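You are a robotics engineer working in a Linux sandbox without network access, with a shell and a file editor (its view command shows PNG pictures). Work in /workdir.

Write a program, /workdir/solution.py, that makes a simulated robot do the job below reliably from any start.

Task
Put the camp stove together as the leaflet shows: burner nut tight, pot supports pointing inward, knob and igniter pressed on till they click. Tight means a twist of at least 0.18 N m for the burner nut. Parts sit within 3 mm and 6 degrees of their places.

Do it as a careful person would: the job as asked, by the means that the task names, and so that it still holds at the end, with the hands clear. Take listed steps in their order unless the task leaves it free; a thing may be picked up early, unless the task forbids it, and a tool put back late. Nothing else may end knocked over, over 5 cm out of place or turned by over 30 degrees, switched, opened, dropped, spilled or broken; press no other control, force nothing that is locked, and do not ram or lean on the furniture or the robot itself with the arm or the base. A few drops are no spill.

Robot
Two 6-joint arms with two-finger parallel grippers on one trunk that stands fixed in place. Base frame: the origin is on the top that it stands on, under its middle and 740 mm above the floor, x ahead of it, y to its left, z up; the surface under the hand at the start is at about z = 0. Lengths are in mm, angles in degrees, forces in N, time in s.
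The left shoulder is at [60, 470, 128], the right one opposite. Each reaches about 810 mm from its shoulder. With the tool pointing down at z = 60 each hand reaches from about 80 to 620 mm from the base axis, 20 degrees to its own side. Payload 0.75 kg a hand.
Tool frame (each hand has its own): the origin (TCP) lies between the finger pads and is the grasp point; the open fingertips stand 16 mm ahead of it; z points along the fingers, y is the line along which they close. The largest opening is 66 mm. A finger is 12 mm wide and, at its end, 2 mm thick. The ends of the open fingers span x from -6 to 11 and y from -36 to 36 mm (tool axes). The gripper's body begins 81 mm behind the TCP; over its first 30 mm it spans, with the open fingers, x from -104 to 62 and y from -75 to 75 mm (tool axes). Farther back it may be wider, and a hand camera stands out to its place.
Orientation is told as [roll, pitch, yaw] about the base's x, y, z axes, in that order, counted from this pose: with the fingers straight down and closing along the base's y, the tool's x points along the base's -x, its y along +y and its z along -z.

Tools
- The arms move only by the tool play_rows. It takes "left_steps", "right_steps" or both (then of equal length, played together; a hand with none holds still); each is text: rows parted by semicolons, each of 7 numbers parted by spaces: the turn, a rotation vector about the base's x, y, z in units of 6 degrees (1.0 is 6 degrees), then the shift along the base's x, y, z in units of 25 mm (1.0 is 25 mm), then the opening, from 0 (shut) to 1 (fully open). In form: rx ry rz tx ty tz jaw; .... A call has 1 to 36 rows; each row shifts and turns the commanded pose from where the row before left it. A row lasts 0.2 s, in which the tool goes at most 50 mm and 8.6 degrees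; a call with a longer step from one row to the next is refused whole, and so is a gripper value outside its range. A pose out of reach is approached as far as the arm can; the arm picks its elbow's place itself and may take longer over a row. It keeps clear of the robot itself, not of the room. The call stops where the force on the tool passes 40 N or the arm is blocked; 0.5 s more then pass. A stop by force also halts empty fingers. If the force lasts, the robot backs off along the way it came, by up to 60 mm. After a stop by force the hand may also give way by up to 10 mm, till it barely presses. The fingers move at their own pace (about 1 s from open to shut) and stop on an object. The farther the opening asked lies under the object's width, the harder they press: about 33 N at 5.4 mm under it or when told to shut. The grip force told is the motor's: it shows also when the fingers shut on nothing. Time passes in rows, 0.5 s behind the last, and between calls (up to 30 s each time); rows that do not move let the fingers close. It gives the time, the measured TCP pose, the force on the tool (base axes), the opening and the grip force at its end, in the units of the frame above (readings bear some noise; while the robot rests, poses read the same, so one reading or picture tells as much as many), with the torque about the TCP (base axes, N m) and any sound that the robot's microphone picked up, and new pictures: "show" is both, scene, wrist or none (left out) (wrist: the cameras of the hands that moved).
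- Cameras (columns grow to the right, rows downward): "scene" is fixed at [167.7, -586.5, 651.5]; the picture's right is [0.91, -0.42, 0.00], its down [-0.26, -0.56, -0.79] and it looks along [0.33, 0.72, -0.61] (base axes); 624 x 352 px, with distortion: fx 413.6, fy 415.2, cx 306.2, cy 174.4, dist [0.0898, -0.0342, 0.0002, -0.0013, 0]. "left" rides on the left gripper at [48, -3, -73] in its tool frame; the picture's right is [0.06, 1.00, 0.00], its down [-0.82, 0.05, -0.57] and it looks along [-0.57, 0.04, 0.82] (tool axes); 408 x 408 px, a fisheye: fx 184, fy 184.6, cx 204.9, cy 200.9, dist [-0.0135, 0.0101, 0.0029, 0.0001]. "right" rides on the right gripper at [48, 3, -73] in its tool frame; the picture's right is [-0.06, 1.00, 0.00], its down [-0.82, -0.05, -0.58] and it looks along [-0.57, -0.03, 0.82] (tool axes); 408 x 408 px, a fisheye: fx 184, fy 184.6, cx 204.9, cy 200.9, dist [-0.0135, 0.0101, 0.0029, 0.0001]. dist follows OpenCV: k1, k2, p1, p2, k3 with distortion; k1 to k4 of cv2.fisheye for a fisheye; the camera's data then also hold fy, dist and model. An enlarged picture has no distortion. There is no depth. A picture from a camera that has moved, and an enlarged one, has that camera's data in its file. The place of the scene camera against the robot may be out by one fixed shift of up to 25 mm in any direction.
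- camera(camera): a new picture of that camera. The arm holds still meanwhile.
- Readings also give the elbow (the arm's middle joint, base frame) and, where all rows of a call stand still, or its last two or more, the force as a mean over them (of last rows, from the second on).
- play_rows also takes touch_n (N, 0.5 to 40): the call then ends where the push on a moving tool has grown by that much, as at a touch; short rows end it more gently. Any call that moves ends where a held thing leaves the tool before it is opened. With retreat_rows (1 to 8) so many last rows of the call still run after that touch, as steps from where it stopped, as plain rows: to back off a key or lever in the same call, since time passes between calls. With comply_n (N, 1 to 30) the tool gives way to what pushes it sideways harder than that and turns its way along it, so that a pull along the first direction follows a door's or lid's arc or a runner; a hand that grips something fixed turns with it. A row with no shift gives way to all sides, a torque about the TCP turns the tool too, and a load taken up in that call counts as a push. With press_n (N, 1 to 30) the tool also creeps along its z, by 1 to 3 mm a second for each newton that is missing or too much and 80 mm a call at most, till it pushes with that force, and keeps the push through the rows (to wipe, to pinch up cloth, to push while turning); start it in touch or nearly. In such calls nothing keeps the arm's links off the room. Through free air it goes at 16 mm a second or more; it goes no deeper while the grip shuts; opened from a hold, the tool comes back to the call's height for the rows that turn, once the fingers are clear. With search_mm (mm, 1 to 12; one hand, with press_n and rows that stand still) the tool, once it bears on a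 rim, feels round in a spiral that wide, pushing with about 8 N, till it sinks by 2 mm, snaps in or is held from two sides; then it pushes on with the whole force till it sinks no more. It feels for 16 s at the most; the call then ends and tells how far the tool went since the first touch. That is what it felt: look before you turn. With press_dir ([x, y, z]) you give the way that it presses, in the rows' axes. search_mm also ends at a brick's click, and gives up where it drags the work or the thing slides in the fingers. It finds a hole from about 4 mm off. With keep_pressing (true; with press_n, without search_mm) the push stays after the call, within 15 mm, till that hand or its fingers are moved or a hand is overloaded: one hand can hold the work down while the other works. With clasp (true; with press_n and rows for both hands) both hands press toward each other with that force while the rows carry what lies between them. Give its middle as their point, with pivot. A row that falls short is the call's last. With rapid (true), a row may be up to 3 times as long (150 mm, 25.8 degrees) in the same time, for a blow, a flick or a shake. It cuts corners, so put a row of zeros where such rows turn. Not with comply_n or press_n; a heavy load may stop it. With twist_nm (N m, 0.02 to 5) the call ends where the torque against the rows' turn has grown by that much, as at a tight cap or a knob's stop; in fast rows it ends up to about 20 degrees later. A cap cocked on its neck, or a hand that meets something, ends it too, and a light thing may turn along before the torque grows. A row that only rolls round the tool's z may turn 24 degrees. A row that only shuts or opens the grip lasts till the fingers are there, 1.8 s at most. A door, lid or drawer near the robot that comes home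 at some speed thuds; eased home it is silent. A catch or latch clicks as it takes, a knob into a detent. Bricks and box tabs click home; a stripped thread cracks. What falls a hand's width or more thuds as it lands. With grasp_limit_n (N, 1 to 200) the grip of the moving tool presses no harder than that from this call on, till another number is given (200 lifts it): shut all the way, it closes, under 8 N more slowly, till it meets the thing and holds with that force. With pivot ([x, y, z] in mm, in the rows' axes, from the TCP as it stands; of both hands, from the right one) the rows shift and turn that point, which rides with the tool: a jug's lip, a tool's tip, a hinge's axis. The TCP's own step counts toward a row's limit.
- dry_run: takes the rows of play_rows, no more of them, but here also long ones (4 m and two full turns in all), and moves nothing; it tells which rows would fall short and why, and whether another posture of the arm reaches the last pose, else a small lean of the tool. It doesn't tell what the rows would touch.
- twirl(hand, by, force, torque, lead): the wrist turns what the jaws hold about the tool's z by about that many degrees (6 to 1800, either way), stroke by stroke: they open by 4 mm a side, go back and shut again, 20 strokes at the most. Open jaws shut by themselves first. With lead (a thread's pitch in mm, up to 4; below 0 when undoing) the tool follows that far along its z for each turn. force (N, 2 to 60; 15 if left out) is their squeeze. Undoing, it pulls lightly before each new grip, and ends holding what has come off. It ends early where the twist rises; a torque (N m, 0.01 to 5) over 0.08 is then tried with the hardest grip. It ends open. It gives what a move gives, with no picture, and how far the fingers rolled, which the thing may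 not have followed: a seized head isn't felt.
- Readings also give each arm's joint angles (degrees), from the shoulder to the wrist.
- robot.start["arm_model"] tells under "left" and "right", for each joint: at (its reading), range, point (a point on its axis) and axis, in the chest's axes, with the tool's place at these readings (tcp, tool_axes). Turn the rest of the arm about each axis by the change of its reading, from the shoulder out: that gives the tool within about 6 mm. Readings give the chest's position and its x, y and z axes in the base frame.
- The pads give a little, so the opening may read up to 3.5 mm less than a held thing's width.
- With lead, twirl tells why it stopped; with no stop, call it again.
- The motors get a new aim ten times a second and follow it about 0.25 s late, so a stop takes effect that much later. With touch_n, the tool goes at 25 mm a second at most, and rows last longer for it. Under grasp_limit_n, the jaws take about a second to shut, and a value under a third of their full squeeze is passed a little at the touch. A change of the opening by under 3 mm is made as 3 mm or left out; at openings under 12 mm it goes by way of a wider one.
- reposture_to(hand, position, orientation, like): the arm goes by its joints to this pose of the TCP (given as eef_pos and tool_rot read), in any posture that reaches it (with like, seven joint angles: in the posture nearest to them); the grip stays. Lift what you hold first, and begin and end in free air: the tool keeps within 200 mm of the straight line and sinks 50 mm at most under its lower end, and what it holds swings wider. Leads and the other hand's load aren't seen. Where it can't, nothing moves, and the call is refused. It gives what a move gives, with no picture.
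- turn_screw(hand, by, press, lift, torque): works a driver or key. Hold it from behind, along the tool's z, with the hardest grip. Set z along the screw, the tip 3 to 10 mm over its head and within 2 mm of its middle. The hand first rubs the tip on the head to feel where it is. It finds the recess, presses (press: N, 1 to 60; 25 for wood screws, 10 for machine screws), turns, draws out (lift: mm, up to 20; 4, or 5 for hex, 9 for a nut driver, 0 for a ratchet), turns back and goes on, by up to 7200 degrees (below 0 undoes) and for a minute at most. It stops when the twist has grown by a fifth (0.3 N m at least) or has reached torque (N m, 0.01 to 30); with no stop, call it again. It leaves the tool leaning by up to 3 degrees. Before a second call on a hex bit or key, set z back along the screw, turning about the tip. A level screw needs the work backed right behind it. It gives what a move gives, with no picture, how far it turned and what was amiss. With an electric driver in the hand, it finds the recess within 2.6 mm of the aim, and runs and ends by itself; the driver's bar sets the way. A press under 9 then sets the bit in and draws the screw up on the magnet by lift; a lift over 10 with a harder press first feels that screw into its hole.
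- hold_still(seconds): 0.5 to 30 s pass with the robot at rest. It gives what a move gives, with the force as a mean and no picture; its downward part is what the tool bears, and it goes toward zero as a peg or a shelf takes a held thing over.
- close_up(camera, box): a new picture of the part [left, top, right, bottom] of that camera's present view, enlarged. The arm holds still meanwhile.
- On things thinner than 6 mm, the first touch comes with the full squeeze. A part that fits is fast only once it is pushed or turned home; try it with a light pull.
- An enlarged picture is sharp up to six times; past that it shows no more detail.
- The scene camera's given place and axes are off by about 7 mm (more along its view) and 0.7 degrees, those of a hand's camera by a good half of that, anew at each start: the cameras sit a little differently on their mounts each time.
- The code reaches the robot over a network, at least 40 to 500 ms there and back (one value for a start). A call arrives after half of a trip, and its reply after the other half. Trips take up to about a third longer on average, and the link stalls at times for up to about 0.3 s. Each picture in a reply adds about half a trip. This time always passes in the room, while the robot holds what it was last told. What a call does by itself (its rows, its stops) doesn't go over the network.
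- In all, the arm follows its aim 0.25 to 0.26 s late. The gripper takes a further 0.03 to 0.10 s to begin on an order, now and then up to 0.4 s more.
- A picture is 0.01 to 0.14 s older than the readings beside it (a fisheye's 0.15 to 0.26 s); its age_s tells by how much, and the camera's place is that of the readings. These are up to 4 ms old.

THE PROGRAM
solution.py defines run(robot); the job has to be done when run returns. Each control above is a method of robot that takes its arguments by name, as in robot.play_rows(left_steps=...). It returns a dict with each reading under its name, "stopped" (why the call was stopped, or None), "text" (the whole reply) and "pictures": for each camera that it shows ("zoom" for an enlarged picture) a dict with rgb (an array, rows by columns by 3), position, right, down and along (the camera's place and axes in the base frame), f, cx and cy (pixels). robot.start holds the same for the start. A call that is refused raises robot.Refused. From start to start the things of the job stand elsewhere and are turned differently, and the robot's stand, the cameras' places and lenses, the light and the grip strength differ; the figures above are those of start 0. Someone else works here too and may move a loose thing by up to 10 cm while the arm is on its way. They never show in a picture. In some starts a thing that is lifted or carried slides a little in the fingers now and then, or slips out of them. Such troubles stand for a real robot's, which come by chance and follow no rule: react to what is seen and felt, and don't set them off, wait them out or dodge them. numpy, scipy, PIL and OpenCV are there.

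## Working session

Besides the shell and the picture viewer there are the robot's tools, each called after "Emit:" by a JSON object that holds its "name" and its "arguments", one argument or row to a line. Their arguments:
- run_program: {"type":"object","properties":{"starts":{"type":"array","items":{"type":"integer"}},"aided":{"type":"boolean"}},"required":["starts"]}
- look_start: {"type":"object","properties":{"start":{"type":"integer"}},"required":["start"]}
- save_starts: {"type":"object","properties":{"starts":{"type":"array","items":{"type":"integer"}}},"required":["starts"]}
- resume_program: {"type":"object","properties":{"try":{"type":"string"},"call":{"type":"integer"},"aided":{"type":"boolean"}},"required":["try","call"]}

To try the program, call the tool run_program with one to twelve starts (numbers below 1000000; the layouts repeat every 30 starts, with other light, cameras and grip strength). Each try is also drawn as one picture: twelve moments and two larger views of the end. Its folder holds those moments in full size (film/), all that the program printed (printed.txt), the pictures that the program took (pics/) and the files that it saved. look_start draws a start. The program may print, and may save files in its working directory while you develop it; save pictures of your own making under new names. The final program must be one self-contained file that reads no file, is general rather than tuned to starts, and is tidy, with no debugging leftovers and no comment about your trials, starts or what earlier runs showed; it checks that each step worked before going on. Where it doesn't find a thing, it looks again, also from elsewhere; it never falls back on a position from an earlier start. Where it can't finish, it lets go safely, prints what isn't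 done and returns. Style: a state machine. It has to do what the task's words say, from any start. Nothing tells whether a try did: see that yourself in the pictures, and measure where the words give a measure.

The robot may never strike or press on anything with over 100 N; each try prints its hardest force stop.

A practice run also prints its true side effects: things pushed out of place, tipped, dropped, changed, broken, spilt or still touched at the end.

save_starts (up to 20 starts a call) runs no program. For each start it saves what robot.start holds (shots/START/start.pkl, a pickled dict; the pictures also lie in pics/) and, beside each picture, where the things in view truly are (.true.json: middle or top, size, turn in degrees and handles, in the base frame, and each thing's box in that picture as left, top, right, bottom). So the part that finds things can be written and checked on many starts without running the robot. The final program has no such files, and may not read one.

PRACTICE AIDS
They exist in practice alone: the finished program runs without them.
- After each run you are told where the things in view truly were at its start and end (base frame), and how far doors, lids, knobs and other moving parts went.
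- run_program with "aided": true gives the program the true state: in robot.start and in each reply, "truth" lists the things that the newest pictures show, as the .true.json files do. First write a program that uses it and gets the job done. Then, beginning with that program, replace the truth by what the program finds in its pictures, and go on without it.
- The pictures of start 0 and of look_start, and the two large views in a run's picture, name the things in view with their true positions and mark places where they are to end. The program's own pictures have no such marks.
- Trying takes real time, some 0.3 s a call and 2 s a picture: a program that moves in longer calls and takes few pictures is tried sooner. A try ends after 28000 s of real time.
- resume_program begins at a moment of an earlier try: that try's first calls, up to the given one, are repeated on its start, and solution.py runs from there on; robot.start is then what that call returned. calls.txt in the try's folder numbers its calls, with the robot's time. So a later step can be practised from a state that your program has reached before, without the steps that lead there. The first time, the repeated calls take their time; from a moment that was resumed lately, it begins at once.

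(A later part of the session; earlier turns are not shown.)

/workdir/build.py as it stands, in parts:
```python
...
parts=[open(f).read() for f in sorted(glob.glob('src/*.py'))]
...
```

```bash
cd /workdir; cat src/60_planner*; cat build.py; ls dev
```

```text
# ---------------------------------------------------------------- planning

TRAVEL_HEIGHT = 120.0   # hands and their loads pass over all but the leaflet at this height
WIND = 150.0            # the wrist turns the nut from minus this angle to this angle
DETOUR = 4.0            # what it costs to put a part down elsewhere first
DRAGGING = 2.5          # what it costs to drag the stove
HOPELESS = 25.0         # what a step counts that no hand can do


@dataclass(frozen=True)
class Stance:
    """How a hand stands at a thing."""
    arm: Arm
    grip: Grip
    spin: np.ndarray        # of the grip about the thing's axis
    tool: np.ndarray
    cost: float
    in_way: Piece = None    # a loose part that has to go first


@dataclass(frozen=True)
class Move:
    """A piece is taken in one stance and brought to another, at a seat or on the table.

    Without a second stance, it is on its seat already and is to be screwed or pressed home.
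    """
    piece: Piece
    take: Stance
    put: Stance
    seat: Seat = None

    @property
    def cost(self):
        return self.take.grip.cost + self.take.cost + self.put.cost


def cheapest(options):
    return min(filter(None, options), key=lambda option: option.cost, default=None)


def effort(arm, tools, rise):
    """What it costs an arm to stand at each of these poses and to rise from there; infinite if it cannot."""
    raised = shift(z=rise) @ tools
    joints, slack = arm.joints_for(tools), np.minimum(arm.slack(tools), arm.slack(raised))
    steady = np.abs(arm.joints_for(raised) - joints).max(-1) < 45
    cost = (np.clip(1 - slack / 12, 0, 1) + (joints[..., 3] / 90) ** 2 + 0.4 * (joints[..., 5] / 170) ** 2
            + 8 * np.abs(tools[..., 2, 1]))
    return np.where((slack > 0) & steady, cost, np.inf)


def room(tools, width, solids):
    """The room between the solids and the hand at each pose; 1 is ample, and at 0 they touch."""
    points, radii = hand_balls(width)
    places = points @ tools[:, :3, :3].transpose(0, 2, 1) + tools[:, None, :3, 3]
    gaps = np.min([solid.distance(places) for solid in solids], axis=0) - radii
    return (gaps / np.minimum(2 + 0.6 * (TIP_Z - points[:, 2]), 14)).min(-1)


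def pinch(rooms):
    return np.where(rooms > 0.3, 3 * np.clip(1 - rooms, 0, 1) ** 2, np.inf)


def rise_at(piece, seat=None):
    """How far the hand must be able to go straight up from a piece."""
    return max(piece.shape.bite, seat.entry if seat else 0) + 12


class Planner:
    """Chooses hands, grips, places and ways."""

    def __init__(self, scene, arms):
        self.scene, self.arms = scene, arms
        self.failures = []      # the stances in which something went wrong

    # Stances

    def _crowding(self, piece, tools):
        """What the hand's surroundings cost at each pose, and the loose part that is in its way there."""
        width, middle = opening_for(piece.shape), origin(tools[0])
        others = [other for other in self.scene.known(but=[piece]) if not isinstance(other.carrier, Arm)]
        fixed = ROBOT + [solid for other in others if not other.loose for solid in other.solids]
        costs = pinch(room(tools, width, [TABLE] + [solid for solid in fixed if solid.distance(middle) < 260]))
        in_way = np.full(len(tools), None)
        for other in others:
            if other.loose and length(origin(other.pose) - middle) < 220:
                extra = pinch(room(tools, width, other.solids))
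                in_way[np.isinf(extra)] = other
                costs += np.minimum(extra, DETOUR + 2)
        return costs, in_way

    def _shunning(self, arm, tools):
        """What each pose costs for being like one in which something went wrong."""
        costs = np.zeros(len(tools))
        for failure in self.failures:
            if failure.arm is arm:
                near = length(tools[:, :3, 3] - origin(failure.tool)) < 30
                costs += 0.7 * near * np.clip(1 - angle_between(tools, failure.tool) / 50, 0, 1)
        return costs

    def _around(self, arm, piece, grip, pose, seat=None):
        """The arm's stances with this grip all round a piece at this pose."""
        tools = pose @ piece.shape.spins @ inverse(grip.held)
        costs = effort(arm, tools, rise_at(piece, seat))
        usable = costs < 8
        if not usable.any():
            return []
        spins, tools = piece.shape.spins[usable], tools[usable]
        crowding, in_way = self._crowding(piece, tools)
        costs = costs[usable] + crowding + self._shunning(arm, tools)
        return [Stance(arm, grip, spins[k], tools[k], costs[k], in_way[k]) for k in np.flatnonzero(np.isfinite(costs))]

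    def stance(self, arm, piece, grip, pose, seat=None):
        return cheapest(self._around(arm, piece, grip, pose, seat))

    def stances(self, piece, pose, seat=None, steepest=180):
        """The best stance of each free arm with each grip that is tilted by no more than steepest."""
        stances = [self.stance(arm, piece, grip, pose, seat) for arm in self.arms for grip in piece.shape.grips
                   if abs(grip.tilt) <= steepest and not self.scene.riders(arm)]
        return list(filter(None, stances))

    def viewpoints(self, part, favourite):
        """Arms and the poses from above which they can look at a part on the stove, the easiest first."""
        options = []
        for arm in self.arms:
            for grip in part.shape.grips:
                tools = part.pose @ part.shape.spins[::5] @ inverse(grip.held)
                costs = effort(arm, tools, rise_at(part)) + grip.cost + 2 * (arm is not favourite)
                options += [(cost, arm, tool) for cost, tool in zip(costs, tools) if cost < 12 and abs(grip.tilt) < 40]
        return [option[1:] for option in sorted(options, key=lambda option: option[0])]

    def twister(self, arm, nut):
        """The stance in which the arm turns the nut, with the wrist wound back, or None."""
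        tools = nut.pose @ ANY_SPIN @ inverse(SPIN_GRIP.held)
        crowding, _ = self._crowding(nut, tools)
        cost = effort(arm, tools, rise_at(nut)).min() + crowding.max()
        if np.isinf(cost):
            return None
        best = np.abs(arm.joints_for(tools)[:, 5] + WIND).argmin()
        return Stance(arm, SPIN_GRIP, ANY_SPIN[best], tools[best], cost + self._shunning(arm, tools)[best])

    def finisher(self, part):
        """The stance from which a part on its seat is best screwed or pressed home, or None."""
        if part.shape is NUT:
            return cheapest(self.twister(arm, part) for arm in self.arms)
        return cheapest(replace(stance, cost=stance.cost + stance.grip.cost + abs(stance.grip.tilt) / 20)
                        for stance in self.stances(part, part.pose, steepest=30))

    # Moves

    def _takes(self, part):
        """The stances in which a part can be taken; for a held part, the one that it is in."""
        if isinstance(part.carrier, Arm):
            tilt = np.degrees(np.arccos(-part.place[2, 2]))
            return [Stance(part.carrier, Grip(part.place, tilt, 0.0), np.eye(4), part.carrier.pose, 0.0)]
        return self.stances(part, part.pose)

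    def _moves(self, piece, takes, pose, seat=None):
        for take in takes:
            put = self.stance(take.arm, piece, take.grip, pose, seat)
            if put:
                yield Move(piece, take, put, seat)

    def delivery(self, parts):
        """The best move that brings one of these like parts to a free seat, or None."""
        moves = []
        for part in parts:
            takes = [take for take in self._takes(part) if abs(take.grip.tilt) < 52]
            for seat in self.scene.free_seats(part):
                moves += self._moves(part, takes, self.scene.stove.pose @ seat.pose, seat)
        return cheapest(moves)

    def _spots(self, part, keep_clear):
        """Free places on the table, each with what its narrowness and distance cost."""
        cells = map_cells(np.arange(130, 470, 20), np.arange(-380, 390, 20), 8.0).reshape(-1, 3)
        solids = self.scene.solids(but=[part]) + keep_clear
        gaps = np.min([solid.distance(cells) for solid in solids], axis=0) - part.shape.radius
        farthest = np.max([length(cells - arm.shoulder) for arm in self.arms], axis=0)
        costs = np.clip(70 - gaps, 0, None) / 25 + np.clip(farthest - 540, 0, None) / 100
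        spots = []
        for index in np.argsort(costs):
            if gaps[index] > 25 and len(spots) < 24 and all(length(cells[index] - other) > 45 for other, _ in spots):
                spots.append((cells[index], costs[index]))
        return spots

    def relay(self, part, keep_clear=(), limit=np.inf):
        """The best move that puts a part down at a free place, counting its way on to its seat.

        Gives None unless both together cost less than the limit.
        """
        takes = sorted((take for take in self._takes(part) if not take.in_way), key=lambda take: take.cost)
        seat = part.seats[0]
        puts = self.stances(replace(part, carrier=None), self.scene.stove.pose @ seat.pose, seat, steepest=45)
        best, least = None, limit
        for cell, cost in self._spots(part, list(keep_clear)) if takes else ():
            for yaw in range(0, 360, 30) if part.shape.lying else (0,):
                pose = standing(*cell[:2], yaw) @ part.shape.rest
                onward = cheapest(self._moves(part, puts, pose))
                total = cost + (onward.cost if onward else HOPELESS)
                if total < least:
                    move = cheapest(move for move in self._moves(part, takes, pose) if not move.put.in_way)
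                    if move and total + move.cost < least:
                        best, least = move, total + move.cost
        return best

    # The stove's place

    def _burden(self, part, seat, places):
        """What a step would cost by reach alone, with the stove at each of these places."""
        def put(arm, grip):
            tools = (places @ seat.pose)[:, None] @ part.shape.spins[::2] @ inverse(grip.held)
            return effort(arm, tools, rise_at(part, seat)).min(1)

        puts = {(arm, grip): grip.cost + put(arm, grip)
                for arm in self.arms for grip in part.shape.grips if abs(grip.tilt) <= 45}
        anyhow = np.min(list(puts.values()), axis=0)
        ways = [anyhow + (HOPELESS if part.shape is SUPPORT else DETOUR)]
        if part.lost or part.seat or isinstance(part.carrier, Arm):
            ways.append(anyhow)
        else:
            ways += [take.cost + puts[take.arm, take.grip] for take in self.stances(part, part.pose, steepest=45)]
        cost = np.min(ways, axis=0)
        if seat.perch:
            finishing = [SPIN_GRIP] if part.shape is NUT else [grip for grip in part.shape.grips if 0 <= grip.tilt <= 20]
            cost += np.min([grip.cost + put(arm, grip) for arm in self.arms for grip in finishing], axis=0)
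        return np.minimum(cost, HOPELESS + length(places[:, :2, 3] - (250, 0)) / 50)

    def _cramping(self, place):
        """What it would cost to get at the igniter and its hole with the stove at this place and built up."""
        if self.scene.igniter.seat:
            return 0.0
        future = Scene()
        future.block, future.leaflet = self.scene.block, self.scene.leaflet
        future.stove.ride(None, place)
        planner, igniter = Planner(future, self.arms), future.igniter
        for part in future.before(igniter):
            part.put_on(future.stove, future.free_seats(part)[0])
        seat = igniter.seats[0]
        stances = [cheapest(planner.stance(arm, igniter, grip, place @ seat.pose, seat)
                            for arm in self.arms for grip in IGNITER.grips if -50 < grip.tilt < -35)]
        if not self.scene.igniter.lost:
            stances.append(cheapest(planner.stances(igniter, self.scene.igniter.pose)))
        return sum(stance.cost if stance else HOPELESS for stance in stances)

    def _burdens(self, places):
        """What the remaining steps would cost at each place: those before the nut, and the others."""
        early, late = np.zeros((2, len(places)))
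        sockets = iter(self.scene.free_seats(self.scene.supports[0]))
        for part in self.scene.parts:
            if not part.firm:
                seat = part.seat or (next(sockets) if part.shape is SUPPORT else part.seats[0])
                total = early if part in self.scene.before(self.scene.nut) else late
                total += self._burden(part, seat, places)
        return early, late

    def _in_path(self, place):
        """The pieces that the stove would meet on its straight way to a place."""
        start = self.scene.stove.pose
        way = np.linspace(0, 1, 16)[:, None, None] * (origin(place) - origin(start))
        points = carry(start, STOVE.landmarks * (1, 1, 0.3)) + way

        def met(solids):
            gaps = np.min([solid.distance(points) for solid in solids], axis=(0, 2))
            return gaps.min() < min(18, gaps[0] - 2)

        others = [other for other in self.scene.known(but=[self.scene.stove]) if other.carrier is None]
        return [other for other in others if met(other.solids)] + [None] * bool(met(ROBOT))

    def drag(self):
        """The move that drags the stove to a better place, or clears its way there; None if it is best left."""
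        stove, nut = self.scene.stove, self.scene.nut
        ways = map_cells(np.arange(175, 430, 15), np.arange(-190, 120, 15), 0.0).reshape(-1, 3) - origin(stove.pose)
        ways = np.vstack([np.zeros(3), ways[length(ways) > 25]])
        places = np.array([shift(*way) @ stove.pose for way in ways])
        early, late = self._burdens(places)
        # While earlier steps are due, a second drag can still mend the later ones.
        cap = late.min() + DRAGGING + 3.5 if not all(part.firm for part in self.scene.before(nut)) else np.inf
        bounds = early + np.minimum(late, cap) + length(ways) / 150

        def burden(index):
            return early[index] + min(late[index] + self._cramping(places[index]), cap) + length(ways[index]) / 150

        best, least = None, burden(0) - DRAGGING
        handle = nut if nut.carrier is stove else stove
        if bounds.min() >= least:
            return None
        takes = [take for arm in self.arms for grip in handle.shape.grips
                 for take in self._around(arm, handle, grip, handle.pose) if not take.in_way]
        for index in np.argsort(bounds)[:150]:
            if bounds[index] >= least:
                break
            met = self._in_path(places[index])
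            if bounds[index] + DETOUR * len(met) >= least or not all(other and other.loose for other in met):
                continue
            move = self._dragging(handle, takes, ways[index])
            cost = burden(index) + DETOUR * len(met) + move.cost / 2 if move else np.inf
            if cost < least:
                best, least = (move, met, ways[index]), cost
        if best is None:
            return None
        move, met, way = best
        swept = [solid.moved(shift(*share * way)) for solid in stove.solids[:2] for share in np.linspace(0, 1, 6)]
        return self.relay(met[0], swept) if met else move

    @staticmethod
    def _dragging(handle, takes, way):
        """The best move in which the hand keeps its orientation all along this way, or None.

        The pull should lie along the line on which the fingers close; across it, the handle creeps out of them.
        """
        moves = []
        takes = [replace(take, cost=take.cost + 6 * (1 - np.dot(take.tool[:3, 1], unit(way)) ** 2)) for take in takes]
        for take in sorted(takes, key=lambda take: take.cost + take.grip.cost)[:24]:
            tools = np.array([shift(*share * way) @ take.tool for share in np.linspace(0, 1, 5)])
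            cost = effort(take.arm, tools, rise_at(handle)).max()
            if np.isfinite(cost) and np.abs(np.diff(take.arm.joints_for(tools), axis=0)).max() < 45:
                moves.append(Move(handle, take, replace(take, tool=tools[-1], cost=cost)))
        return cheapest(moves)

    def next_move(self, part):
        """What to do next so that this part, or one like it, gets home; None if no hand can do anything."""
        held = isinstance(part.carrier, Arm)
        if held and part.misses > 1 and part.shape is not SUPPORT:
            return self.relay(part)     # it sits askew in the fingers, and is best taken anew
        move = None if held else self.drag()
        if move:
            return move
        if part.seat:
            stance = self.finisher(part)
            move = stance and Move(part, stance, None, part.seat)
        else:
            move = self.delivery([part] if held else [other for other in self.scene.alike(part.shape)
                                                      if not other.seat and not other.lost])
            if part.shape is not SUPPORT and (move is None or move.cost > DETOUR + 2):
                move = self.relay(part, limit=move.cost - DETOUR - 1 if move else np.inf if held else HOPELESS) or move
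        if move is None:
            return None
        crowded = [stance for stance in (move.take, move.put) if stance and stance.in_way]
        return self.clearing(crowded[0]) if crowded else move

    def clearing(self, stance):
        """The move that takes away the loose part that is in a stance's way, or None."""
        return self.relay(stance.in_way, [cylinder(110, 0, 50, *origin(stance.tool)[:2])])

    # Ways

    def _lowest(self, arm, tools):
        """The height of the lowest point of the hand and its load at each pose."""
        points = [hand_balls(OPENING)[0]] + [carry(part.place, part.shape.landmarks) for part in self.scene.riders(arm)]
        return (tools[..., 2, :3] @ np.vstack(points).T).min(-1) + tools[..., 2, 3]

    def ascent(self, arm, pose):
        """From a pose to the height for travel: straight up while the arm reaches, then leaning outward."""
        ups = [shift(z=z) @ pose for z in np.linspace(max(0, TRAVEL_HEIGHT - self._lowest(arm, pose)), 0, 12)]
        axis = about_z(arm.azimuth(origin(pose)))[:3, 1]
        leaning = [turned_about(origin(ups[0]), -angle * axis, ups[0]) for angle in range(0, 60, 4)]

        def reached(other):
            return arm.slack(other) > 0 and np.abs(arm.joints_for(other) - arm.joints_for(pose)).max() < 100

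        straight = next(filter(reached, ups), pose)
        return [pose, straight, next(filter(reached, leaning), straight)]

    def route(self, arm, goal):
        """Joint angles that take the hand up, across and down to a pose."""
        def lines(poses):
            return [joints for a, b in pairwise(poses) if not np.allclose(a, b, atol=0.01) for joints in arm.line(a, b, 22)]

        def tucked(pose):
            return standing(*arm.shoulder[:2], arm.azimuth(origin(pose))) @ shift(300, 0, 250) @ pointing_down(0)

        up, down = self.ascent(arm, arm.pose), self.ascent(arm, goal)[::-1]
        start, end = up[-1], down[0]
        tall = ROBOT + ([] if self.scene.leaflet.lost else self.scene.leaflet.solids)
        ways = []
        for stops in ([], [tucked(start)], [tucked(end)], [tucked(start), tucked(end)]):
            across = [joints for a, b in pairwise([start] + stops + [end]) for joints in arm.swing(a, b)]
            tools = np.array([start] + [arm.pose_at(joints) for joints in across])
            ease = np.minimum(room(tools, OPENING, tall), (self._lowest(arm, tools) - TRAVEL_HEIGHT + 28) / 14)
            ways.append((min(ease.min() / max(min(1.0, 0.8 * ease[0], 0.8 * ease[-1]), 0.1), 1.0), across))
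        return lines(up) + max(ways, key=lambda way: way[0])[1] + lines(down)


import sys,glob,os,pickle,base64,zlib,numpy as np
# build.py final | [SNAP=run:call] build.py dev [extra files]
parts=[open(f).read() for f in sorted(glob.glob('src/*.py'))]
if sys.argv[1]=='dev':
    snap='None'
    if os.environ.get('SNAP'):
        run,call=os.environ['SNAP'].split(':'); d=pickle.load(open('runs/%s/log.pkl'%run,'rb')); start=dict(d['start']); start.pop('truth',None)
        start['pictures']={c:dict(p,rgb=np.zeros((9,9,3),np.uint8)) for c,p in start['pictures'].items()}
        s=pickle.load(open('runs/%s/snaps.pkl'%run,'rb'))[int(call)]
        snap=repr(base64.b64encode(zlib.compress(pickle.dumps((start,s,int(call))))).decode())
    parts+=['\n\nSNAP = %s\n'%snap,open('dev/snapshot.py').read()]+[open(f).read() for f in sys.argv[2:]]+[open('dev/hooks.py').read()]
open('solution.py','w').write(''.join(parts).rstrip()+'\n')
compile(open('solution.py').read(),'solution.py','exec')
e1.py
e2.py
e3.py
e4.py
e5.py
e6.py
e7.py
e8.py
hooks.py
snapshot.py
x1.py
x2.py
x3.py
```

```bash
cd /workdir; cat dev/hooks.py; cat dev/x3.py; time python3 psim.py 1 3 5 2>&1 | tail -60; grep -E "PLAN|!!!" runs/021_start37/say.txt | cut -c1-160 | head -30
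```

```text
# ---- dev hooks
import pickle as _pickle, os as _os, time as _time, traceback as _tb, builtins as _b
np.set_printoptions(precision=1, suppress=True, linewidth=220)
DBG = {'n': 0, 'draw': _os.environ.get('DRAW'), 'robot': None, 'out': None, 'job': None, 'from': int(_os.environ.get('FROM', 0))}
class Recorder:
    def __init__(s, robot):
        s._r = robot; s.start = robot.start; s.Refused = robot.Refused; s.log = []; s.truth = {}; s.t = 0; s.snaps = {}; s.base = 0
        if SNAP:
            import base64, zlib
            first, s.snap, s.base = _pickle.loads(zlib.decompress(base64.b64decode(SNAP)))
            s.start = {**first, **robot.start, 'pictures': first['pictures'], 'arm_model': first['arm_model'], 'chest position': first['chest position']}
        s._see(robot.start)
    def _see(s, r):
        for t in r.get('truth') or []:
            if t['name'] != 'pot support':
                o = s.truth.get(t['name'])
                if o and t['name'] not in ('leaflet',) and (length(np.subtract(o['centre'], t['centre'])) > 3 or abs(wrap(o['yaw'] - t['yaw'])) > 3 or abs(o['tilt'] - t['tilt']) > 3):
                    say('      truth', t['name'], t['centre'], t['yaw'], t['tilt'])
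                s.truth[t['name']] = t
        s.t = r.get('time_s', s.t)
    def __getattr__(s, name):
        def f(**k):
            try: r = getattr(s._r, name)(**k)
            except s.Refused as e:
                s.log.append((name, k, ('refused', str(e)))); raise
            q = dict(r)
            q['pictures'] = {c: dict(p, rgb=cv2.imencode('.png', p['rgb'])[1]) for c, p in (r.get('pictures') or {}).items()} if not _os.environ.get('REPLAY') else {}
            s.log.append((name, k, q)); s._see(r)
            extra = [l for l in r['text'].split('\n') if not l.startswith(('left_', 'right_', 'chest', 'time_s', 'stops so far')) and 'joints allow' not in l] if name not in ('camera', 'close_up') else []
            if extra or r['stopped']: say('   <%s>' % name, r['stopped'], ' | '.join(extra)[:400])
            return r
        return f
def say(*a):
    r = DBG['robot']; _b.print('[%d %.0fs]' % (r.base + len(r.log), r.t) if r else '', *[round(float(x), 2) if isinstance(x, (float, np.floating)) else x for x in a], file=DBG['out'], flush=True)
def print(*a):
    r = DBG['robot']; _b.print('[%d]' % (r.base + len(r.log)), *a)
    if DBG['out']: say('!!!', *a)
def rd(a): r = a.link.readings; return 'F', np.array(r[a.side + '_force']), 'tw %.3f' % a.twist, 'w', r[a.side + '_width']
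_NAMES = {}
_match = View.match
def _dmatch(self, expected, edges_from, reach, doubt, turns=((0, 0, 0),), blockers=None):
    m = _match(self, expected, edges_from, reach, doubt, turns, blockers)
    DBG['last'] = (self, expected, edges_from, reach, doubt, turns, blockers, m)
    if not (reach[0] == 12 and reach[1] == 1.5): DBG['narrow'] = m.share
    name = getattr(getattr(edges_from, '__self__', None), 'name', 'fingers')
    if not (reach[0] == 12 and reach[1] == 1.5) or m.share > DBG['narrow'] + .06: say('    see', name, '%.2f %d' % (m.share, m.found), 'at', origin(m.pose), 'off', to_vector(inverse(expected) @ m.pose))
    n = DBG['robot'].base + len(DBG['robot'].log) if DBG['robot'] else 0
    if DBG['draw'] and n >= DBG['from']:
        im = cv2.resize(self.picture['rgb'], None, fx=2, fy=2, interpolation=cv2.INTER_CUBIC)
        for pose, col in ((expected, (0, 0, 255)), (m.pose, (255, 0, 255))):
            e = edges_from(self.eye_in(pose))
            if blockers is not None: e = e[self.shows(pose, e[:, :3], blockers)]
            for u in self.pixels(pose, e[:, :3]):
                if np.abs(u).max() < 3000: cv2.circle(im, tuple(int(round(x)) for x in (u + .5) * 2 - .5), 1 if col[0] == 0 else 2, col, -1)
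        cv2.putText(im, '%d %s %.2f %d' % (n, name, m.share, m.found), (8, 36), 0, 1.1, (255, 255, 0), 2)
        _os.makedirs(DBG['draw'], exist_ok=True); DBG['n'] += 1
        cv2.imwrite('%s/%04d_%03d.jpg' % (DBG['draw'], n, DBG['n']), im[..., ::-1])
    return m
View.match = _dmatch
_seek = View.seek
def _dseek(self, colour, *a, **k):
    s, p = _seek(self, colour, *a, **k)
    if s > .25: say('    seek', colour.name, s, origin(p)[:2], round(bearing(p[:3, 0])))
    return s, p
View.seek = _dseek
def _show(st): return '%s t%d %s q%s c%.1f' % (st.arm.side, st.grip.tilt, origin(st.tool).round(), st.arm.joints_for(st.tool)[2:].round(), st.cost) if st else '-'
def _state(name):
    f = getattr(Job, name)
    def g(self):
        DBG['job'] = self
        if name != 'plan': say(name.upper())
        else: DBG['robot'].snaps.setdefault(DBG['robot'].base + len(DBG['robot'].log), take_snapshot(self))
        if name == 'plan' and globals().get('STOP') and STOP(self): say('STOPPED by dev'); return State.DONE
        r = f(self)
        if name == 'plan' and self.move: say('PLAN', self.work.name, self.move.piece.shape.name, 'seat' if self.move.seat else 'table', _show(self.move.take), '->', _show(self.move.put))
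        if name == 'survey': say('  missing', [p.shape.name for p in self.scene.missing()], 'leaflet', None if self.scene.leaflet.lost else origin(self.scene.leaflet.pose))
        return r
    setattr(Job, name, g)
for _s in State:
    if _s is not State.DONE: _state(_s.name.lower())
def _after(cls, name, tell):
    f = getattr(cls, name)
    def g(self, *a, **k):
        r = f(self, *a, **k); tell(self, r, *a, **k); return r
    setattr(cls, name, g)
def _rel(a):
    j = DBG['job']; m = j.move
    if m and m.seat and m.piece.carrier is a and j.goal is not None: return to_vector(inverse(j.goal) @ m.piece.pose)
    return origin(inverse(j.scene.stove.pose) @ a.pose @ FINGERTIPS)
_after(Calibration, 'add', lambda s, r, v, m: say('   cal %.1f' % s.misfit, s.errors[s.arms.index(v.arm)], s.place))
_after(Arm, 'settle', lambda s, r, pose, point=FINGERTIPS, **k: say('   settle', origin(s.pose @ point) - origin(pose @ point)))
_after(Arm, 'set_jaw', lambda s, r, w: say('   jaw', w, *rd(s)) if w == 0 else None)
_after(Arm, 'press', lambda s, r, pose, point, force, **k: say('   press', force, _rel(s), *rd(s)))
_after(Arm, 'roll', lambda s, r, angle, *a, **k: say('   roll %.0f at %.1f' % (angle, s.joints[5]), _rel(s), *rd(s)) if s.jaw == 0 else None)
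_after(Arm, 'follow', lambda s, r, path, rest=1, touching=False, **k: say('   touch', _rel(s), *rd(s)) if touching else None)
_run = run
def _resume(rec):
    job = DBG['job'] = Job(rec); put_snapshot(job, rec.snap); job.prepare = job.plan
    if globals().get('experiment'): experiment(job)
    else: job.run()
if SNAP: _run = _resume
def run(robot):
    rec = DBG['robot'] = Recorder(robot); t0 = _time.process_time()
    if not _os.environ.get('REPLAY'): DBG['out'] = open('say.txt', 'w')
    try: _run(rec)
    except Exception:
        if _os.environ.get('REPLAY'): raise
        print(_tb.format_exc())
    finally:
        _b.print('cpu %.0f s, %d calls' % (_time.process_time() - t0, len(rec.log)))
        if not _os.environ.get('REPLAY'): 
            _pickle.dump(dict(start=rec.start, log=rec.log, base=rec.base), open('log.pkl', 'wb')); _pickle.dump(rec.snaps, open('snaps.pkl', 'wb'))


def experiment(job):
    job.planner.drag = lambda: None
    state = State.PLAN
    try:
        for k in range(40):
            state = getattr(job, state.name.lower())()
            if job.scene.parts[1].seat: break
    except Trouble as t:
        say('!!!', t)
    job.arm.look()
layout 3 [186.1  88.4]
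   DRAG [-11.1 -83.4] to [175.   5.] by stove base l t0 q4 0 q6 -65 c0.1 -> l t0 q4 0 q6 -69 c0.1 = 0.1
   igniter                                  r t-45 q4 48 q6 -146 c0.8 -> r t-45 q4 36 q6 55 c0.4 = 1.3
   finish igniter r t0 q4 0 q6 9 c0.0
   (1, np.float64(1.3), 19)
layout 5 [ 430. -100.]
   DRAG [-105.   15.] to [325. -85.] by stove base r t0 q4 0 q6 -34 c0.0 -> r t0 q4 0 q6 -24 c0.0 = 0.0
   RELAY igniter to [113.5  40. ]           r t90 q4 0 q6 20 c0.0 -> r t90 q4 0 q6 81 c0.1 = 0.1
   igniter                                  r t-45 q4 40 q6 -120 c0.7 -> r t-45 q4 -31 q6 -43 c0.4 = 1.0
   finish igniter r t0 q4 0 q6 28 c0.0
   (2, np.float64(1.5), 38)
[69 140s] PLAN LIFT air collar seat right t10 [317.  48.  22.] q[60.  1. 66.  2.] c0.0 -> right t10 [335. -98.  44.] q[97.  2. 52. -4.] c0.1
[97 193s] PLAN LIFT wind guard seat right t30 [337. 125.  21.] q[56. -3. 46.  6.] c0.0 -> right t30 [ 333. -101.   61.] q[115.   5.  25.  -7.] c0.0
[133 262s] !!! check: the wind guard is not seen where it was
[139 272s] !!! check: the wind guard is not seen where it was
[145 280s] !!! check: the wind guard is not seen where it was
[151 289s] !!! check: the wind guard is not seen where it was
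[298 540s] !!! Not done: wind guard, burner head, flame disc, burner nut, pot support, pot support, pot support, pot support, igniter, gas knob.
real	0m57.788s
user	0m56.282s
sys	0m1.184s
```

```bash
cd /workdir; cat > dev/x4.py <<'EOF'


def STOP(job):
    return job.scene.parts[2].home
EOF
SNAP=021_start37:97 python3 build.py dev dev/x4.py; cut -c1-170 runs/021_start37/say.txt | awk -F'[][ ]' '$2>=97 && $2<=133'
```

```text
[97 193s]     see air collar 0.59 48 at [334.7 -98.4  22.2] off [ 0.6  1.4  0.  -0.5  0.2  0.4]
[97 193s] PLAN LIFT wind guard seat right t30 [337. 125.  21.] q[56. -3. 46.  6.] c0.0 -> right t30 [ 333. -101.   61.] q[115.   5.  25.  -7.] c0.0
[97 193s] GRIP
[99 200s]     see wind guard 0.71 131 at [340.  135.8   0.5] off [ 0.2 -0.   0.   1.8  8.6  0.5]
[101 203s]     see wind guard 0.70 128 at [339.4 135.7   0.5] off [ 0.1  0.  -0.  -0.6 -0.1  0.5]
[104 209s]    settle [ 0.7  0.1 -0.6]
[105 211s]    jaw 0 F [2.2 4.8 0.4] tw -0.006 w 56.0
[105 211s] LIFT
[106 211s]       truth wind guard [333.0, 137.0, 22.0] 26.0 1
[107 214s]       truth wind guard [333.0, 139.0, 130.0] 26.0 3
[108 217s]     see wind guard 0.56 76 at [339.8 137.2 123.6] off [-0.2 -0.2  0.  -0.4  0.1  0.2]
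[108 217s] APPROACH
[109 217s]       truth wind guard [328.0, -95.0, 134.0] 21.0 1
[110 222s]     see stove base 0.95 203 at [334.2 -98.5  -0.2] off [-0.1 -0.   0.1 -0.4 -0.3 -0.2]
[111 222s]     see wind guard 0.61 84 at [332.9 -98.1 127.1] off [ 0. -0. -0.  0.  0. -0.]
[112 222s]       truth wind guard [329.0, -96.0, 103.0] 21.0 0
[112 226s] ALIGN
[113 226s]     see stove base 0.93 179 at [334.2 -98.3  -0. ] off [-0.  -0.   0.  -0.2 -0.  -0. ]
[114 226s]     see wind guard 0.62 85 at [334.3 -98.6  95.6] off [ 0.  0. -0. -0.  0.  0.]
[114 226s] TAP
[115 226s]       truth wind guard [328.0, -94.0, 95.0] 22.0 0
[116 230s]       truth wind guard [330.0, -97.0, 95.0] 21.0 0
[118 233s]       truth wind guard [328.0, -94.0, 95.0] 22.0 0
[119 236s]    settle [1.2 0.5 1.1]
[120 236s]       truth wind guard [330.0, -94.0, 91.0] 21.0 0
[120 238s]    touch [-0.1 -0.3 -0.1  1.4 -0.2 43.8] F [-1.5 -2.   9.2] tw 0.027 w 56.0
[121 238s]       truth wind guard [329.0, -96.0, 94.0] 21.0 0
[121 240s] TAP
[121 240s]    settle [-0.3 -0.2 -1.7]
[122 242s]    touch [-0.1 -0.6  0.   0.8  0.1 44.8] F [1.  1.4 2.3] tw 0.006 w 56.0
[123 242s]       truth wind guard [330.0, -95.0, 88.0] 22.0 0
[123 244s]    touch [-0.1 -0.5  0.   0.6 -0.  41.4] F [0.9 0.8 2.9] tw 0.005 w 56.0
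[123 244s] LOWER
[124 244s]       truth wind guard [330.0, -94.0, 77.0] 20.0 23
[124 247s]    touch [-0.1 -2.6  0.2  8.1  0.5 19.7] F [-4.3 -6.9 20.5] tw -0.021 w 55.8
[125 247s]       truth camp stove base [305.0, -97.0, 43.0] -95.0 0
[125 247s]       truth brass air collar [328.0, -98.0, 31.0] 21.0 0
[125 247s]       truth wind guard [329.0, -97.0, 77.0] 20.0 23
[125 250s]    press 3 [-0.4 -0.8  0.2  4.5 -0.5 19.7] F [6.8 8.6 2.6] tw -0.034 w 55.8
[126 252s]    press 8 [-0.5 -0.5  0.4  3.5 -0.8 19.4] F [ 8.8 13.4  8.2] tw -0.033 w 55.8
[127 252s]     see wind guard 0.15 19 at [337.4 -93.4  62.5] off [ 0.3 -0.5  0.   2.   0.5  3.3]
[127 252s]     see wind guard 0.32 33 at [ 333.7 -100.6   72.3] off [-0.2 17.8 -0.  -5.9 -0.6 13.1]
[130 259s] CHECK
[132 262s]     see stove base 0.96 252 at [ 332.9 -103.    -0.2] off [-0.  -0.1 -1.3  4.7 -0.9 -0.2]
[133 262s]     see wind guard 0.12 19 at [ 334.6 -100.6   49.9] off [-0.4 -0.9 -0.  -2.5  1.5 10. ]
[133 262s] !!! check: the wind guard is not seen where it was
[133 262s] RECOVER
```

Emit:
{"name": "resume_program", "arguments": {
  "try": "021_start37",
  "call": 97,
  "aided": true
}}

```text
start 37: the program ran to its end; ended at 322 s after 71 calls; force stops 0; side effects: none; picture: runs/022_start37/film.png
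truly, at the start (base frame, mm): camp stove base middle [306.0, -94.0, 43.0], turned -94.0 degrees; brass air collar middle [309.0, 49.0, 9.0], turned 26.0 degrees; wind guard middle [333.0, 138.0, 7.0], turned 26.0 degrees; copper burner head middle [135.0, -133.0, 12.0], turned 136.0 degrees; flame disc middle [230.0, 88.0, 5.0], turned 89.0 degrees; pot support middle [242.0, -294.0, 43.0], turned 69.0 degrees; pot support middle [218.0, -358.0, 43.0], turned -111.0 degrees; pot support middle [303.0, -317.0, 43.0], turned 69.0 degrees; pot support middle [279.0, -381.0, 43.0], turned -111.0 degrees; burner nut middle [469.0, -146.0, 6.0], turned -164.0 degrees; red gas knob middle [383.0, 57.0, 10.0], turned 9.0 degrees; push igniter middle [478.0, -58.0, 10.0], turned -37.0 degrees; slotted wooden block middle [291.0, -349.0, 10.0], turned -111.0 degrees
truly, at the end (base frame, mm): camp stove base middle [306.0, -94.0, 43.0], turned -94.0 degrees; brass air collar middle [329.0, -95.0, 31.0], turned 22.0 degrees; wind guard middle [329.0, -96.0, 47.0], turned 22.0 degrees; copper burner head middle [329.0, -96.0, 55.0], turned 126.0 degrees; flame disc middle [230.0, 88.0, 5.0], turned 89.0 degrees; pot support middle [242.0, -294.0, 43.0], turned 69.0 degrees; pot support middle [218.0, -358.0, 43.0], turned -111.0 degrees; pot support middle [303.0, -317.0, 43.0], turned 69.0 degrees; pot support middle [279.0, -381.0, 43.0], turned -111.0 degrees; burner nut middle [469.0, -146.0, 6.0], turned -164.0 degrees; red gas knob middle [383.0, 57.0, 10.0], turned 9.0 degrees; push igniter middle [478.0, -58.0, 10.0], turned -37.0 degrees; slotted wooden block middle [291.0, -349.0, 10.0], turned -111.0 degrees; leaflet middle [617.0, 33.0, 133.0], turned -91.0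 degrees
[168] Not done: flame disc, burner nut, pot support, pot support, pot support, pot support, igniter, gas knob.
cpu 12 s, 71 calls
```

```bash
cd /workdir; cut -c1-170 runs/022_start37/say.txt | awk -F'[][ ]' '$2>=110 && $2<=140'
```

```text
[110 218s]       truth wind guard [335.0, 139.0, 130.0] 25.0 4
[111 222s]     see wind guard 0.59 87 at [342.3 136.7 124.5] off [ 0.1 -0.2 -0.  -0.   0.   0.5]
[111 222s] APPROACH
[112 222s]       truth wind guard [326.0, -95.0, 134.0] 21.0 1
[113 226s]     see stove base 0.95 194 at [334.3 -98.5  -0. ] off [-0.  -0.   0.  -0.5 -0.1 -0. ]
[114 226s]     see wind guard 0.66 98 at [331.3 -98.4 126.9] off [-0.  0. -0. -0.  0. -0.]
[115 226s]       truth wind guard [331.0, -96.0, 102.0] 21.0 0
[115 232s] ALIGN
[116 232s]     see stove base 0.94 177 at [334.2 -98.3  -0.3] off [-0.  -0.   0.1 -0.2 -0.2 -0.3]
[117 232s]     see wind guard 0.64 95 at [336.5 -98.2  94.7] off [ 0.  0. -0. -0.  0.  0.]
[117 232s] TAP
[118 232s]       truth wind guard [330.0, -95.0, 95.0] 21.0 0
[118 236s]    settle [0.5 0.  0.1]
[119 236s]       truth wind guard [329.0, -96.0, 88.0] 21.0 0
[119 238s]    touch [-0.1  0.2  0.2 -0.9 -0.7 41.6] F [1.3 1.3 2.6] tw -0.029 w 56.0
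[120 238s]       truth wind guard [330.0, -96.0, 85.0] 21.0 0
[120 239s]    touch [-0.2  0.1  0.2 -0.2 -0.5 38.7] F [0.6 1.1 2. ] tw 0.019 w 56.0
[120 239s] LOWER
[121 239s]       truth wind guard [330.0, -95.0, 80.0] 22.0 2
[121 241s]    touch [-0.2 -0.3  0.3  0.9 -0.2 33. ] F [-3.3 -3.4 10.8] tw 0.035 w 56.0
[122 241s]       truth wind guard [329.0, -95.0, 69.0] 22.0 3
[122 243s]    touch [-0.2  0.1  0.4  0.3  0.2 22.2] F [0.7 0.6 3.2] tw 0.039 w 56.0
[123 243s]       truth wind guard [329.0, -96.0, 59.0] 21.0 3
[123 245s]    touch [-0.3  0.3  0.2  0.  -0.1 12.1] F [-0.5 -0.4  1.3] tw -0.071 w 56.0
[124 245s]       truth wind guard [330.0, -95.0, 50.0] 21.0 3
[124 247s]    touch [-0.3  0.3  0.2  0.6 -0.1  3. ] F [0.1 0.3 2.9] tw 0.022 w 56.0
[125 247s]       truth wind guard [329.0, -95.0, 47.0] 22.0 3
[125 248s]    touch [-0.3  0.3  0.3  0.4  0.2  0.4] F [0.2 1.1 5.2] tw 0.037 w 56.0
[126 251s]    press 3 [-0.4  0.1  0.4  0.3  0.1  0.3] F [1.7 2.3 8.5] tw -0.070 w 56.0
[127 251s]     see wind guard 0.33 45 at [334.7 -95.3  38.4] off [-0.2  0.4 -0.   1.9  0.8 -1.7]
[127 251s]     see wind guard 0.65 86 at [333.9 -97.8  40.4] off [-0.1  2.6  0.  -0.6 -0.   0.2]
[127 251s]     see wind guard 0.65 86 at [333.9 -97.8  40.4] off [-0.1  2.6  0.  -0.6 -0.   0.2]
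[130 258s] CHECK
[132 261s]     see stove base 0.96 252 at [334.5 -98.8  -0.1] off [-0.1 -0.1 -0.1  0.5  0.4 -0.1]
[133 261s]     see wind guard 0.85 152 at [334.6 -98.7  39.4] off [ 0.2  0.3  0.  -0.1 -0.  -0.5]
[133 261s] PLAN LIFT burner head seat right t0 [ 141. -133.   29.] q[118.   2.  53.   4.] c0.0 -> right t0 [337. -96.  72.] q[84.  2. 71. -4.] c0.0
[133 261s] GRIP
[135 267s]     see burner head 0.72 87 at [ 140.4 -135.1    0.7] off [-0.1  0.2 -0.   0.1  1.   0.7]
[137 270s]     see burner head 0.66 78 at [ 139.8 -135.     0.1] off [-0.   0.2  0.  -0.6  0.1  0.1]
[138 274s]    settle [-0.3 -0.2 -0.8]
[139 274s]       truth copper burner head [135.0, -134.0, 12.0] 140.0 0
[139 275s]    jaw 0 F [-0.2 -0.9  3.7] tw -0.010 w 35.5
[139 275s] LIFT
[140 275s]       truth copper burner head [135.0, -136.0, 32.0] 140.0 0
```

```bash
cd /workdir; python3 build.py dev
```

```text
(no output)
```

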